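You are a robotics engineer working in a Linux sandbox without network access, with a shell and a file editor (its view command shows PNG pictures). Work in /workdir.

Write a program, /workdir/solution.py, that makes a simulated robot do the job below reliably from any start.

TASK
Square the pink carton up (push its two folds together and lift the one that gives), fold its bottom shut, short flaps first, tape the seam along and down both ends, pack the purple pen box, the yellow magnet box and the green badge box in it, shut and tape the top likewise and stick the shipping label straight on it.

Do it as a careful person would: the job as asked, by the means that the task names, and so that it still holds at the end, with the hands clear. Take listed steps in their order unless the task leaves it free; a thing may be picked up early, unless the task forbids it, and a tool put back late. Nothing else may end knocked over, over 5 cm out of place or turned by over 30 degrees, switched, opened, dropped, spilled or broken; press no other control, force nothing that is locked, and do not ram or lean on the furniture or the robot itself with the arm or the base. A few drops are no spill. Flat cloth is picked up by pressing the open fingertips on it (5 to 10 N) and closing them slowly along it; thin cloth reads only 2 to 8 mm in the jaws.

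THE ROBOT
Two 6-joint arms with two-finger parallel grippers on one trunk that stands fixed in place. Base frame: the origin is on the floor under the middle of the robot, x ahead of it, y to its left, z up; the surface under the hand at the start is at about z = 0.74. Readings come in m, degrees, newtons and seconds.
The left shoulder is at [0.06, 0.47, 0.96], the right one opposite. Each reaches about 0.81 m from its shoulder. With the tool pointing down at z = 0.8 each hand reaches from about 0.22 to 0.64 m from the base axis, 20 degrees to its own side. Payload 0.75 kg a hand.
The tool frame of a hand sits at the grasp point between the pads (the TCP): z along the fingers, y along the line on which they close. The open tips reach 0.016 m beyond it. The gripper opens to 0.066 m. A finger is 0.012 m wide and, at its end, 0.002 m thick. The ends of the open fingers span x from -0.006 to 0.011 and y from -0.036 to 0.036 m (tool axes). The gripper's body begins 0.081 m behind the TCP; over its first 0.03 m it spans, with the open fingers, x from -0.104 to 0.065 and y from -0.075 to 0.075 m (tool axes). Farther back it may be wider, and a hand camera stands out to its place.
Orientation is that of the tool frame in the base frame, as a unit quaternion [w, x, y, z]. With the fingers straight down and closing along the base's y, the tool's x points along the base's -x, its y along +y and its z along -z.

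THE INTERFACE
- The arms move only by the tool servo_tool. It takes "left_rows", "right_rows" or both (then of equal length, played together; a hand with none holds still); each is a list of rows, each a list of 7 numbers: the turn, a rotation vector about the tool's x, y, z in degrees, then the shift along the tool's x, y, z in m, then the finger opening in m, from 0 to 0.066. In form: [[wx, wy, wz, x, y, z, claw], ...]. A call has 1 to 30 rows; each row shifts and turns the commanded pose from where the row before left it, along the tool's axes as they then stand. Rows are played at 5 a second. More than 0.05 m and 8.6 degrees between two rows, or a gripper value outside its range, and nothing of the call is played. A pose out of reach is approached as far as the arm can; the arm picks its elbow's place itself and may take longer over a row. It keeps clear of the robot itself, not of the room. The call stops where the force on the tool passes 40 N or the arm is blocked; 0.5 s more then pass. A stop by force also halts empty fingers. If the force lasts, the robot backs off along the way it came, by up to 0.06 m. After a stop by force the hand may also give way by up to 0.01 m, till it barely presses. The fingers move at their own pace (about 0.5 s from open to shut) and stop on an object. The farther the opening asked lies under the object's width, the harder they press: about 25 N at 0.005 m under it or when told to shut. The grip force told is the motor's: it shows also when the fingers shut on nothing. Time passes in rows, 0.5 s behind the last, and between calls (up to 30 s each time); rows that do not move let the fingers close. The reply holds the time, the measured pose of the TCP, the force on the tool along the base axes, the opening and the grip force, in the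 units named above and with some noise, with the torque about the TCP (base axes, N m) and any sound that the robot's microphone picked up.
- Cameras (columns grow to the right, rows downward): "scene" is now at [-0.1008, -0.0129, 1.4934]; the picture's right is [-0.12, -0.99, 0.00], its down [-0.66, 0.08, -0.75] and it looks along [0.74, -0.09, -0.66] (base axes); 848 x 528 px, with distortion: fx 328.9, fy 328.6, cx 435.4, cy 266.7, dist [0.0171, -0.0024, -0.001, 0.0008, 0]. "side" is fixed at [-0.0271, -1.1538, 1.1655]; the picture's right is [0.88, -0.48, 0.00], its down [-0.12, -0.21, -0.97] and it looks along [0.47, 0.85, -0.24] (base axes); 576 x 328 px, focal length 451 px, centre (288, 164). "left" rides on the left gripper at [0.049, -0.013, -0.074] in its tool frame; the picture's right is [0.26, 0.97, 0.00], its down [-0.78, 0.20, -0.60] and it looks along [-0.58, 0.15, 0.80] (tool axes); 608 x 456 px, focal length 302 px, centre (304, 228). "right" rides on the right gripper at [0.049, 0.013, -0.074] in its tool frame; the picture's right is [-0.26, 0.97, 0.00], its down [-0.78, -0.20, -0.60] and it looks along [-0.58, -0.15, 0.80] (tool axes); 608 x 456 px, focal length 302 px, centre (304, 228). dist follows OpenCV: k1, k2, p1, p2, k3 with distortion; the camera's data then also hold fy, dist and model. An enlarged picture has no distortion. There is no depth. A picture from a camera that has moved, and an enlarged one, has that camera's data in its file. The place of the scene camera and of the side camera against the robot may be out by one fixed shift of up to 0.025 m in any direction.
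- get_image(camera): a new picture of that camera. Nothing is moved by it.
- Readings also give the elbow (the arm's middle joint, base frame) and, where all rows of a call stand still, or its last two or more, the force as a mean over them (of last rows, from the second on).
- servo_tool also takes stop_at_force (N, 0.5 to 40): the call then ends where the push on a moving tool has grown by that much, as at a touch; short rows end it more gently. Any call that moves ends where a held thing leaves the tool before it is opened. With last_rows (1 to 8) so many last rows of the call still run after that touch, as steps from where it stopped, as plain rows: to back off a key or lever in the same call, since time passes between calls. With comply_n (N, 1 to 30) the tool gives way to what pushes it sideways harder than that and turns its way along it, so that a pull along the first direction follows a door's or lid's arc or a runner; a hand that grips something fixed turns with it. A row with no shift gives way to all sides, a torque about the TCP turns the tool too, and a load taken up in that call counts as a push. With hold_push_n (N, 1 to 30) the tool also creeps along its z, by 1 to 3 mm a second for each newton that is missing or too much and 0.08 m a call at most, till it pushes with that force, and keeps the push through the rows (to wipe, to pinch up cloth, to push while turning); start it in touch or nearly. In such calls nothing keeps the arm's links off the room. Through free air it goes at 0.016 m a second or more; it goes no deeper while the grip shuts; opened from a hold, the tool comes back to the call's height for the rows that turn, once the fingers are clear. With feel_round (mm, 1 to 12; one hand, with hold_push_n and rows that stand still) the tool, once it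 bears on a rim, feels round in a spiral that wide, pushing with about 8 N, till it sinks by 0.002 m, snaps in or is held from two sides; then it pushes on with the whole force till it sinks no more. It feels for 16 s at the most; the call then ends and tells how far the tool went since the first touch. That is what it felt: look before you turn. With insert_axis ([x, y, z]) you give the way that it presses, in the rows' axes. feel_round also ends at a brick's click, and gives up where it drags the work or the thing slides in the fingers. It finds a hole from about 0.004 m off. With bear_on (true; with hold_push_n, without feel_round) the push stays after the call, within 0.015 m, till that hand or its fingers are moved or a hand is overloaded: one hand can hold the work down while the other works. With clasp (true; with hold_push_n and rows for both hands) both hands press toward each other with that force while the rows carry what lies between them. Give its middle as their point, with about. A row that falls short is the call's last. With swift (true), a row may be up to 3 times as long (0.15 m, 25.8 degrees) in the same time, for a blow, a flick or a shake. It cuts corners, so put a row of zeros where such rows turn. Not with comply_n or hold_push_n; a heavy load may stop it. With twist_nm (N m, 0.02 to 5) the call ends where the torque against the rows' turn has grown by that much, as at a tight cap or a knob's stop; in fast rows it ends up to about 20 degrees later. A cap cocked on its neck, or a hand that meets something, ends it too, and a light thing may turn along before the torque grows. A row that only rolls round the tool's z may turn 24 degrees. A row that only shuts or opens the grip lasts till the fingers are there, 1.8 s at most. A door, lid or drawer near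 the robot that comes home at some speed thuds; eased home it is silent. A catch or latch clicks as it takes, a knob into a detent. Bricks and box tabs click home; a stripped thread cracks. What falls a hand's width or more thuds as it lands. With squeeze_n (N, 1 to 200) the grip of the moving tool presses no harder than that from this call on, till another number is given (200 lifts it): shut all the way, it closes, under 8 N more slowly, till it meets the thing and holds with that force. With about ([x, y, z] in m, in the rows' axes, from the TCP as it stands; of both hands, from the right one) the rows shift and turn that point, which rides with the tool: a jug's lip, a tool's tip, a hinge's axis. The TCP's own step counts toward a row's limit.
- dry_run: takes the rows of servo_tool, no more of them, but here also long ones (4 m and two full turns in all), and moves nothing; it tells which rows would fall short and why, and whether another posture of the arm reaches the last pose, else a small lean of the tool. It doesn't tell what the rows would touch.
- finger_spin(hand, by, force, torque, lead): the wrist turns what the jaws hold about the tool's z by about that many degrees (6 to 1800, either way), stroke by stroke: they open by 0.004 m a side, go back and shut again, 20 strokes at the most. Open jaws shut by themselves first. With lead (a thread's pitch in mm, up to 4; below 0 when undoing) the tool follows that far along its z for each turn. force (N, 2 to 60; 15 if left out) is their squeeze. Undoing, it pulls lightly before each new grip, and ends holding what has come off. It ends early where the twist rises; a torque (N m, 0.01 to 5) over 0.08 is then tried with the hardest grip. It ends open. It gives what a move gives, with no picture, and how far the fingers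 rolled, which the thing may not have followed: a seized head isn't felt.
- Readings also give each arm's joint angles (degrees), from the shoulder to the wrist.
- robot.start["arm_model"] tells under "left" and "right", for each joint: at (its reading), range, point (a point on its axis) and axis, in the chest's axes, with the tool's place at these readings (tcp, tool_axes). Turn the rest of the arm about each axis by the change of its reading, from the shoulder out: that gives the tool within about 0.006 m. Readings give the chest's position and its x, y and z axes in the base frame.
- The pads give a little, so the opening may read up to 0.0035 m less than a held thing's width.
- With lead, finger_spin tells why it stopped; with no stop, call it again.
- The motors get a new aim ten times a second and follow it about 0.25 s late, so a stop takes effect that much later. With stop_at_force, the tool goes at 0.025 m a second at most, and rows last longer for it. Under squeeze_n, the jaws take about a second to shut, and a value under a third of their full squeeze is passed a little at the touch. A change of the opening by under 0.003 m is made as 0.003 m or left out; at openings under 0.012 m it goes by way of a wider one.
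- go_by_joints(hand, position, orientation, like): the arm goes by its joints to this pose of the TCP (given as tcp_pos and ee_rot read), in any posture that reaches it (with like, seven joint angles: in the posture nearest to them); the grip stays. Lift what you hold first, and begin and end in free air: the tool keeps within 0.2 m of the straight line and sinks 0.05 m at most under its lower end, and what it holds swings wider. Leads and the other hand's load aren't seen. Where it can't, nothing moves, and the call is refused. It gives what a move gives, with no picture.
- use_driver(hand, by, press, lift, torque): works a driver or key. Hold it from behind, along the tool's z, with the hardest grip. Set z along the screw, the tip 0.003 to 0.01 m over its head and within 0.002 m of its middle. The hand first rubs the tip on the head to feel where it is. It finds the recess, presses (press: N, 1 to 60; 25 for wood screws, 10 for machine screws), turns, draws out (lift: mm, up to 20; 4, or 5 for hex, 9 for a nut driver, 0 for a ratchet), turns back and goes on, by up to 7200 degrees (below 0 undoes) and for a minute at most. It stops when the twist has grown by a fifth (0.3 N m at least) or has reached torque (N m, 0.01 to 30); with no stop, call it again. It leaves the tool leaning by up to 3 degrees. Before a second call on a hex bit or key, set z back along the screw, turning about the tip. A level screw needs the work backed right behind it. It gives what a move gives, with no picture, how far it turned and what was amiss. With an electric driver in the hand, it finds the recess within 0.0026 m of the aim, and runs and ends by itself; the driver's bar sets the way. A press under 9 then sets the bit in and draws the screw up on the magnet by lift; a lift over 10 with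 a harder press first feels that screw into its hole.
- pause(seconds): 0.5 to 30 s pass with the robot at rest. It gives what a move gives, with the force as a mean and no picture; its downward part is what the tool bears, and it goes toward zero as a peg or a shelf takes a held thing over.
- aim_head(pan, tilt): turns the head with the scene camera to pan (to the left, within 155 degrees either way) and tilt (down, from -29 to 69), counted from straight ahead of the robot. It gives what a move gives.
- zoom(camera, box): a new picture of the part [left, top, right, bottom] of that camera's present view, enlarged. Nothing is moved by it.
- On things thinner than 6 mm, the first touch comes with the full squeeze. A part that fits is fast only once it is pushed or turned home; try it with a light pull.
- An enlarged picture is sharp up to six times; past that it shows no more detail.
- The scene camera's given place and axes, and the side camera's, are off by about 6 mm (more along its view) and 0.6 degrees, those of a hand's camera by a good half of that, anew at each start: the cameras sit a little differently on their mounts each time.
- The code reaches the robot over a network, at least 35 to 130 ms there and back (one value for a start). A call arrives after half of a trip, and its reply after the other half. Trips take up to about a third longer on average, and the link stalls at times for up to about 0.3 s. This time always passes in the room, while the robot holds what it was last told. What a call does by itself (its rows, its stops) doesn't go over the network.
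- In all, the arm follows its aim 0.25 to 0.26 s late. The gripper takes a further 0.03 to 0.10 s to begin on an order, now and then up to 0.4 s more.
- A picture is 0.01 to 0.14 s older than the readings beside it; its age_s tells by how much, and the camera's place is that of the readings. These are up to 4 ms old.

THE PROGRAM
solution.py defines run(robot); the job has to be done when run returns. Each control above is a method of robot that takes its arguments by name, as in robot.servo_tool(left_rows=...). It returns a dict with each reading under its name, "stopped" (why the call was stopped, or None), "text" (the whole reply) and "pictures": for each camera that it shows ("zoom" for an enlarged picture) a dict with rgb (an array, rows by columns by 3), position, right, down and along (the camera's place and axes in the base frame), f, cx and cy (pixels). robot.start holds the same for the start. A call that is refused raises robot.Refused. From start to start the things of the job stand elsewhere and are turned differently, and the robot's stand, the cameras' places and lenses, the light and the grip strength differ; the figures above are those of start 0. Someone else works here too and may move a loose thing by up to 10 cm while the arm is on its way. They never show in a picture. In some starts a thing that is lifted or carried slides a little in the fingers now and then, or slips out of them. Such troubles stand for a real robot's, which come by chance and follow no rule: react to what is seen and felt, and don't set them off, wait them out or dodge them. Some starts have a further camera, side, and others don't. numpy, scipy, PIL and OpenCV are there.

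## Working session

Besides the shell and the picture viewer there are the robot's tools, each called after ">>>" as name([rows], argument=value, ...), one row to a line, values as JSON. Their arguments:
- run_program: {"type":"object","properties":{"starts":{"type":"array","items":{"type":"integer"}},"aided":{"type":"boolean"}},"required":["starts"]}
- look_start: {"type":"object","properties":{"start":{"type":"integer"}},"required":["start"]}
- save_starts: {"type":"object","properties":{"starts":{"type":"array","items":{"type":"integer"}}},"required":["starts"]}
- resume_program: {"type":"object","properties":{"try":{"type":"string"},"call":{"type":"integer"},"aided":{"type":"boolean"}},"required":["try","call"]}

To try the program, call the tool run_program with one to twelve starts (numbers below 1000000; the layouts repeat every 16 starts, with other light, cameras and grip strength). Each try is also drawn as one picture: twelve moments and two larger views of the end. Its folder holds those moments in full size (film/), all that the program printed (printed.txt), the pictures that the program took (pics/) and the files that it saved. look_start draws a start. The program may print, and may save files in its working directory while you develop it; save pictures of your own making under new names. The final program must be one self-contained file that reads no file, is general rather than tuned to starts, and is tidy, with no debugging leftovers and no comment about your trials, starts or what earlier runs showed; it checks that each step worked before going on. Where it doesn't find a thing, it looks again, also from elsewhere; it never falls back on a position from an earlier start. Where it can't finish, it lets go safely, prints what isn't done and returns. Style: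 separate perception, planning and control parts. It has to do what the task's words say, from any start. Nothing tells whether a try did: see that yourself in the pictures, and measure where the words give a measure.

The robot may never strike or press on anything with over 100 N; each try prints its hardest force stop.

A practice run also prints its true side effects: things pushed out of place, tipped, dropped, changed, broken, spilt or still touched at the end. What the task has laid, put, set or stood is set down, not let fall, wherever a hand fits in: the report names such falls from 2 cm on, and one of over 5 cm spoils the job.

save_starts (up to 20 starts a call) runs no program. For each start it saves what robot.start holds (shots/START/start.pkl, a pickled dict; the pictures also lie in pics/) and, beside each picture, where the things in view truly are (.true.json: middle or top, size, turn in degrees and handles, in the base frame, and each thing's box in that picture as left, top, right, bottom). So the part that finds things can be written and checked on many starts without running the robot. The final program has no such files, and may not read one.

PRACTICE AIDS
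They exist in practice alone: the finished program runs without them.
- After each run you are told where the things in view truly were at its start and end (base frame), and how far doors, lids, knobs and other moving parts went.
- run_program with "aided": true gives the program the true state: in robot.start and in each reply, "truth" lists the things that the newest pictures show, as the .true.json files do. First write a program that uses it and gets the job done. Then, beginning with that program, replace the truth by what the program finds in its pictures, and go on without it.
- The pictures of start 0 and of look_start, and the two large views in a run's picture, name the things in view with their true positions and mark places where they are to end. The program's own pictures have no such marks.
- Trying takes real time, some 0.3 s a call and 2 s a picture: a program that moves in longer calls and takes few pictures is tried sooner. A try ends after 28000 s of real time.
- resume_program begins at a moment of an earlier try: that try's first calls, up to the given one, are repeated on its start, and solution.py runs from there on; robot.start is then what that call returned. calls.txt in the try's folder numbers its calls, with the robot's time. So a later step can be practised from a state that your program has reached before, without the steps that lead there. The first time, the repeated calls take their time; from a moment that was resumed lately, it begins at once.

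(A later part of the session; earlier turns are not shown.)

```bash
cd /workdir; cat dev/run.py dev/lab.py dev/cart.py dev/gunx.py dev/go.sh dev/log.sh dev/tail.sh dev/snap.sh; cat solution.py; ls runs | tail -20
```

```text
from lab import *
import job, plan
from plan import *
SEE=False
class TrueEyes:
    """Takes the pictures, answers from the truth, and keeps both for work on the vision."""
    def __init__(s,b): s.b=b; s.k=0
    def keep(s,tag,pic,**more):
        pickle.dump(dict(tag=tag,pic=pic,truth=s.b.tr,arms={h:(s.b[h].p,s.b[h].R,s.b[h].q,s.b[h].gap) for h in HANDS},**more),open(f'v{s.b.n:03d}_{tag}.pkl','wb'))
    def view(s,tag,P,half,cam='scene'):
        p=s.b.zoom(cam,np.array(P),half); s.keep(tag,p); return p
    def calibrate(s):
        s.b.call('aim_head',pan=0,tilt=50); s.keep('all',s.b.image('scene'))
    def table_edge(s): return 0.33 if s.label().middle[0]>0.7 else 0.28
    def thing(s,word): return [t for n,t in s.b.seen.items() if word in n][0]
    def box(s,name):
        t=s.thing(name); return Place(np.array(t['centre']),t['yaw'])
    def box_under_hand(s,name,guess):
        s.keep('hand_'+name,s.b.image('left')); return s.box(name)
    def label(s):
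        t=s.thing('label'); return Place(np.array(t['centre']),t['yaw']+90)
    def gun(s):
        try: P,R=geo.gunpose(s.thing('gun')); return Place(P,heading(R[:,0]))
        except IndexError: return Place(geo.GUN_P,10)
    def held_gun(s,roller,axes):
        s.view('gun',roller+Z*0.08,0.2); gp,gR=gunx.inhand(s.b); r=s.b['right']; return r.p+r.R@gp,r.R@gR
    def flat_carton(s):
        s.view('flat',[0.45,-0.19,0.74],0.24); c,R,th=cart.pose(s.b.tr); u=unit(R[:,0]*[1,1,0])
        return Place((c-u*0.085)*[1,1,0]+Z*TABLE,heading(u))
    def lying_tube(s):
        c,R,th=s.peek('tube'); return Place(c,heading(R[:,0]))
    def flaps(s,R):
        e=R[:,2]; side='bottom' if e[2]>0 else 'top'; out={}
        return side
    def open_carton(s,guess):
        c,R,th=s.peek('carton',guess.middle+Z*0.03,0.2); yaw=guess.yaw+wrap(heading(R[:,0])-guess.yaw,180)+(th-90)/2*0
        P=Place(c*[1,1,0]+Z*guess.middle[2],yaw); side='bottom' if R[2,2]>0 else 'top'; F={'left':-15,'right':-15}
        for n,t in s.b.tr.items():
            if n.endswith(side+' flap'):
                d=np.array(t['pivot'])-c
                F[('left' if d@P.a>0 else 'right') if abs(d@P.a)>abs(d@P.u) else 'far' if d@P.u>0 else 'near']=t['now']
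        return P,F
    def peek(s,tag,c=(0.42,-0.13,0.86),half=0.25,cam='scene'):
        s.view(tag,c,half,cam)
        try:
            c,R,th=cart.pose(s.b.tr)
            print(tag,'C',mm(c),'hd %.0f'%heading(R[:,0]),'e',np.round(R[:,2],2),'th %.0f'%th,' '.join(''.join(w[0] for w in n.split()[2:4])+':%.0f'%t['now'] for n,t in sorted(s.b.tr.items()) if n.endswith('flap') and abs(t['now'])>2))
            return c,R,th
        except Exception as e: print(tag,'no pose',e)
def go(robot,stages,state=None,Eyes=TrueEyes,see=''):
    import contextlib,io
    if isinstance(stages,str):
        if '..' in stages:
            names=[n+('2' if n in ALL[:i] else '') for i,n in enumerate(ALL)]; a,z=stages.split('..'); stages=ALL[names.index(a) if a else 0:names.index(z)+1 if z else None]
        else: stages=stages.split()
    with open('log.txt','w',buffering=1) as f, contextlib.redirect_stdout(f): go2(robot,stages,state,Eyes,see)
    L=open('log.txt').read().split('\n'); print('\n'.join([l[:130] for l in L if any(w in l for w in ('STOP','TROUBLE','CRASH','thud','WARN'))][-5:]+[l for l in L if 'MARK' in l][-1:]))
def go2(robot,stages,state,Eyes,SEE):
    b=Lab(robot,state); j=job.Job(b,Eyes(b))
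    j.__dict__.update(b.mem.get('job',{})); j.eyes.__dict__.update(b.mem.get('eyes',{})); b.pics.update(b.mem.get('pics',{})); b.seen={**b.mem.get('seen',{}),**b.seen}
    def mark(name):
        b.mem.update(job={k:v for k,v in j.__dict__.items() if k not in('arms','eyes','mark','see')},eyes={k:v for k,v in j.eyes.__dict__.items() if k not in ('b','arms')},pics=b.pics,seen=b.seen); b.mark(name)
    j.mark=mark
    if SEE: j.see=lambda tag: gsee(j,tag,(b['right'].tip-j.carton.middle)@j.carton.u) if isinstance(tag,str) else fsee(j,tag)
    for i,st in enumerate(stages):
        name=st if isinstance(st,str) else st.__name__
        try: getattr(j,st)() if isinstance(st,str) else st(j)
        except Trouble as e: print('TROUBLE',name,e); j.eyes.peek('trouble'); return
        except Exception as e:
            import traceback; print('CRASH',repr(e),[(f.name,f.lineno) for f in traceback.extract_tb(e.__traceback__)][-3:]); return
        done=j.__dict__.setdefault('done',[]); done.append(name); mark(name+('2' if done.count(name)>1 else ''))
def gsee(j,tag,at=0.1,cam='side',half=0.13):
    b=j.arms; c=j.carton; r=b['right']; B=np.array([c.u,c.a,Z])
    j.eyes.view(tag,c.at(at,0,0.05),half,cam)
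    try:
        cc,R,th=cart.pose(b.tr); P,tl,ro=gunx.truegun(b,-c.u); cc=cc+Z*LID
        print(tag.replace(' ','')[:22],'true',mm(B@(P-cc)),'model',mm(B@(held_gun(j.hold,r.p,r.R,r.way.push)[0]-cc)),'err',mm(B@(r.tip-r.way.p-r.way.R@r.contact)),'F',np.round(B@r.force).astype(int),'tilt %.0f roll %.0f'%(tl,ro),'mv',mm(B@(cc-c.middle))[:2],'hd %.0f'%(wrap(heading(R[:,0])-c.yaw,180)),'gap %.0f'%(r.gap*1000))
    except Exception as e: print(tag,'?',e)
SEAL='to_side shut_short to_work shut_long take_gun tape_far_end tape_top tape_near_end return_gun'.split()
ALL='survey clear_table place_flat square overbend stand_up'.split()+SEAL+'turn_over spread_flaps pack'.split()+SEAL+['take_label','stick_label']

def fsee(j,tag):
    b=j.arms; f=j.flat; B=np.array([f.u,f.a,Z]); l,r=b['left'],b['right']
    j.eyes.view('sq',f.at(0.085,0,0.03),0.2)
    c,R,th=cart.pose(b.tr); t=np.radians(th); d=R@[np.cos(t),np.sin(t),0]
    lf=c-R[:,0]*0.122-d*0.087; rf=c+R[:,0]*0.122+d*0.087
    print(*tag,'th %.1f'%th,'L-fold',mm(B@(l.tip-lf)),'R-fold',mm(B@(r.tip-rf)),'foldz',mm([lf[2]-TABLE,rf[2]-TABLE]),'du',mm((lf-f.at(-.122))@f.u),'hd %.0f'%(heading(R[:,0])-f.yaw),'F',np.round(B@l.force).astype(int),np.round(B@r.force).astype(int),'d',mm(np.linalg.norm(l.tip-r.tip)))
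from core import *
import pickle, json
import cart, gunx, geo
np.set_printoptions(precision=3,suppress=True,linewidth=200)
mm=lambda v:np.round(np.asarray(v)*1000).astype(int)
class Lab(Arms):
    def __init__(s,robot,state=None):
        super().__init__(robot); s.n=0; s.mem={}; s.pics={}; s.tr={t['name']:t for t in robot.start.get('truth',[])}; s.seen=dict(s.tr); s.t=0
        if state:
            d=pickle.load(open(state,'rb')); s.n,s.mem=d['n'],d['mem']
            if 'arm' in d: s.arm=d['arm']
            else:
                for h in HANDS:
                    s[h].aim=d['cmd'][h]; s[h].grip=d['grip'][h]; s[h].way=Way(*d['cmd'][h],d['grip'][h],np.zeros(3))
    def mark(s,name):
        pickle.dump(dict(arm=s.arm,n=s.n,mem=s.mem),open(name+'.pkl','wb')); print('MARK',name,'call',s.n,'t',s.t)
    def call(s,name,**kw):
        k=len(s.sounds); r=super().call(name,**kw); s.n+=1; s.t=r.get('t',s.t)
        if 'truth' in r: s.tr={t['name']:t for t in r['truth']}; s.seen.update(s.tr)
        if r.get('stopped'): print('   STOP',r['stopped'][:150])
        odd=[l[:160] for l in r['text'].split('\n') if name in('servo_tool','go_by_joints') and not l.startswith(('left_','right_','chest','head','t:','left joints','right joints','stops so far','stopped'))]
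        if odd: print('   NOTE',odd)
        return r
    def pos(s,h): return s[h].p
    def ori(s,h): return s[h].R
    def show(s,tag='',hands=HANDS):
        for h in hands:
            a=s[h]; print(f'{tag:9s}{h[0].upper()}',mm(a.p),'err',mm(a.p-a.way.p),'dq',np.round(a.q-a.joints,1),'F',np.round(a.force).astype(int),'gap %.0f'%(a.gap*1000),'q',np.round(a.q).astype(int))
    def image(s,cam):
        p=s.call('get_image',camera=cam)['pictures'][cam]; s.pics[cam]=p; return p
    def zoom(s,cam,P,half):
        if cam not in s.pics: s.pics[cam]=s.robot.start['pictures'][cam] if cam in s.robot.start.get('pictures',{}) else s.image(cam)
        p=s.pics[cam]; d=np.array(P)-p['position']; k=p['f']/(d@p['along'])
        u,v=p['cx']+k*d@p['right'], p['cy']+k*d@p['down']
        H,W=p['rgb'].shape[:2]; hh=min(half*k,H/2-1); w=hh*W/H
        u=np.clip(u,w,W-w); v=np.clip(v,hh,H-hh)
        return s.call('zoom',camera=cam,box=[int(u-w),int(v-hh),int(u+w),int(v+hh)])['pictures']['zoom']
    def look(s,*a,**k): return cart.look(s,*a,**k)
from bot import *
from geo import *
def model(th):
    t=np.radians(th); d=np.array([np.cos(t),np.sin(t),0]); n=np.array([-np.sin(t),np.cos(t),0])
    W={'front':-0.085*d-0.002*Y,'back':0.085*d+0.002*Y,'left':-0.12*X+0.002*n,'right':0.12*X-0.002*n}
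    m={}
    for k,p in W.items():
        m['pink carton' if k=='front' else f'pink carton {k} wall']=('centre',p)
        e=0.0515 if k in('front','back') else 0.0465
        m[f'pink carton {k} top flap']=('pivot',p-Z*e); m[f'pink carton {k} bottom flap']=('pivot',p+Z*e)
    return m
def pose(tr):
    """centre, axes (u, front->back, toward the BOTTOM flaps), theta"""
    th=[t['now'] if 'back' not in n else 180-t['now'] for n,t in tr.items() if n.startswith('pink') and n.endswith('wall')]
    th=th[0] if th else 90
    m=model(th); A=np.array([v[1] for n,v in m.items() if n in tr]); B=np.array([tr[n][v[0]] for n,v in m.items() if n in tr])
    R=Rot.align_vectors(B-B.mean(0),A-A.mean(0))[0].as_matrix(); c=B.mean(0)-R@A.mean(0)
    return c,R,th
def look(b,tag='',c=(0.44,-0.1,0.87),half=0.24,cam='scene'):
    b.zoom(cam,np.array(c),half)
    try:
        c,R,th=pose(b.tr)
        print(tag,'C',c,'hd %.0f'%np.degrees(np.arctan2(R[1,0],R[0,0])),'e',R[:,2],'th %.1f'%th,' '.join(''.join(w[0] for w in n.split()[2:4])+':%.0f'%t['now'] for n,t in sorted(b.tr.items()) if n.endswith('flap') and abs(t['now'])>2))
        return c,R,th
    except Exception as e: print(tag,'no pose',e)
from bot import *
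from geo import *
def gunname(b): return [n for n in b.tr if 'gun' in n][0]
def inhand(b):
    t=b.tr[gunname(b)]; R=b.ori('right'); p=b.pos('right')
    c=R.T@(t['centre']-p); h=R.T@(t['handles'][0]-p)
    d=c-h; x=unit(d+Y*0.0175); y=unit(-Y+x*x[1]); G=np.column_stack([x,y,np.cross(x,y)])
    return h+G@[0.235,-0.033,0],G
def truegun(b,T):
    """roller, tilt; assumes the gun's plane is upright"""
    t=b.tr[gunname(b)]; c=np.array(t['centre']); h=np.array(t['handles'][0]); d=c-h
    tilt=np.degrees(np.arctan2(-d@T,-d[2])-np.arctan2(0.0175,0.0935))
    x=unit(d)*1.0; z=unit(np.cross(np.cross(d,np.cross(Z,T)),d)); x=rot(z,-np.degrees(np.arctan2(0.0175,0.0935)))@x; y=np.cross(z,x)
    return h+x*0.235-y*0.033,tilt,np.degrees(np.arcsin(z[2]))
def handfor(gp,gR,P,T,tilt):
    """hand pose with roller at P, travel T, handle leaning forward by tilt"""
    x=-Z*np.cos(np.radians(tilt))-T*np.sin(np.radians(tilt)); z=np.cross(Z,T); W=np.column_stack([x,np.cross(z,x),z])
    R=W@gR.T; return P-R@gp,R
def roller(b,gp): return b.pos('right')+b.ori('right')@gp
def grasp(beta,xg=-0.2,depth=0.004):
    b=np.radians(beta); z=np.array([np.cos(b),0,-np.sin(b)]); x=np.array([np.sin(b),0,np.cos(b)])
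    return np.array([xg,0.033,0])+z*depth,frame(z,x=x)
#!/bin/bash
# usage: go.sh "stage stage"|ALL|from..to [RUN_startS/mark] [see]   -> writes solution.py
cd /workdir; dev/snap.sh
S=None; [ -n "$2" ] && S="'/workdir/runs/$2.pkl'"
cat > solution.py <<F
import sys; sys.path.insert(0,'/workdir/dev')
from run import *
def run(robot): go(robot,'$1',$S,see='$3')
F
#!/bin/bash
# usage: log.sh RUN_startS [from-regex] [to-regex] ; GV=exclude regex
f=/workdir/runs/${1:-$(ls -t /workdir/runs | head -1)}/log.txt
if [ -n "$2" ]; then sed -n "/$2/,/${3:-zzzz}/p" $f; else cat $f; fi | grep -v "${GV:-room}" | sed "s/NOTE \['heard: //; s/'\]//" | cut -c1-${W:-140}
#!/bin/bash
# usage: tail.sh N COLS W [glob]
cd /workdir; d=$(ls -d runs/* | tail -1)
python3 dev/sheet.py ${2:-3} ${3:-510} $(ls $d/pics/${4:-*zoom.png} | tail -$1)
#!/bin/bash
n=$(ls /workdir/runs | tail -1 | cut -c1-3); mkdir -p /workdir/old/$n; cp /workdir/dev/*.py /workdir/old/$n/
import sys; sys.path.insert(0,'/workdir/dev'); sys.path.insert(0,'/workdir/tmp')
from run import *
from cal_poses import *
def st(j):
    a=j.arms; e=j.eyes
    j.home(*HANDS); e.calibrate()
    e.view('table',[0.48,-0.08,0.74],0.36)
    e.view('flat',[0.45,-0.19,0.74],0.2); e.view('boxes',[0.5,0.18,0.74],0.17); e.view('gunlying',[0.52,-0.52,0.76],0.13)
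    for h in HANDS:
        a.fingers(h,SHUT)
        for k,p in enumerate(POSES[h]):
            w,q,sg=way(h,*p)
            try: a.jump(h,w.p,w.R,q)
            except robot.Refused as ex: print('WARN',h,k,str(ex)[:100]); continue
            print(h,k,a.t); e.view('tip_%s_%02d'%(h,k),a[h].tip,0.085)
        j.home(h)
def run(robot): go(robot,[st])
090_start0
091_start0
091_start12
091_start14
091_start5
092_start14
093_start5
094_start5
095_start0
096_start0
097_start0
098_start14
099_start1
099_start13
099_start14
099_start3
100_start20
100_start23
100_start26
100_start28
```

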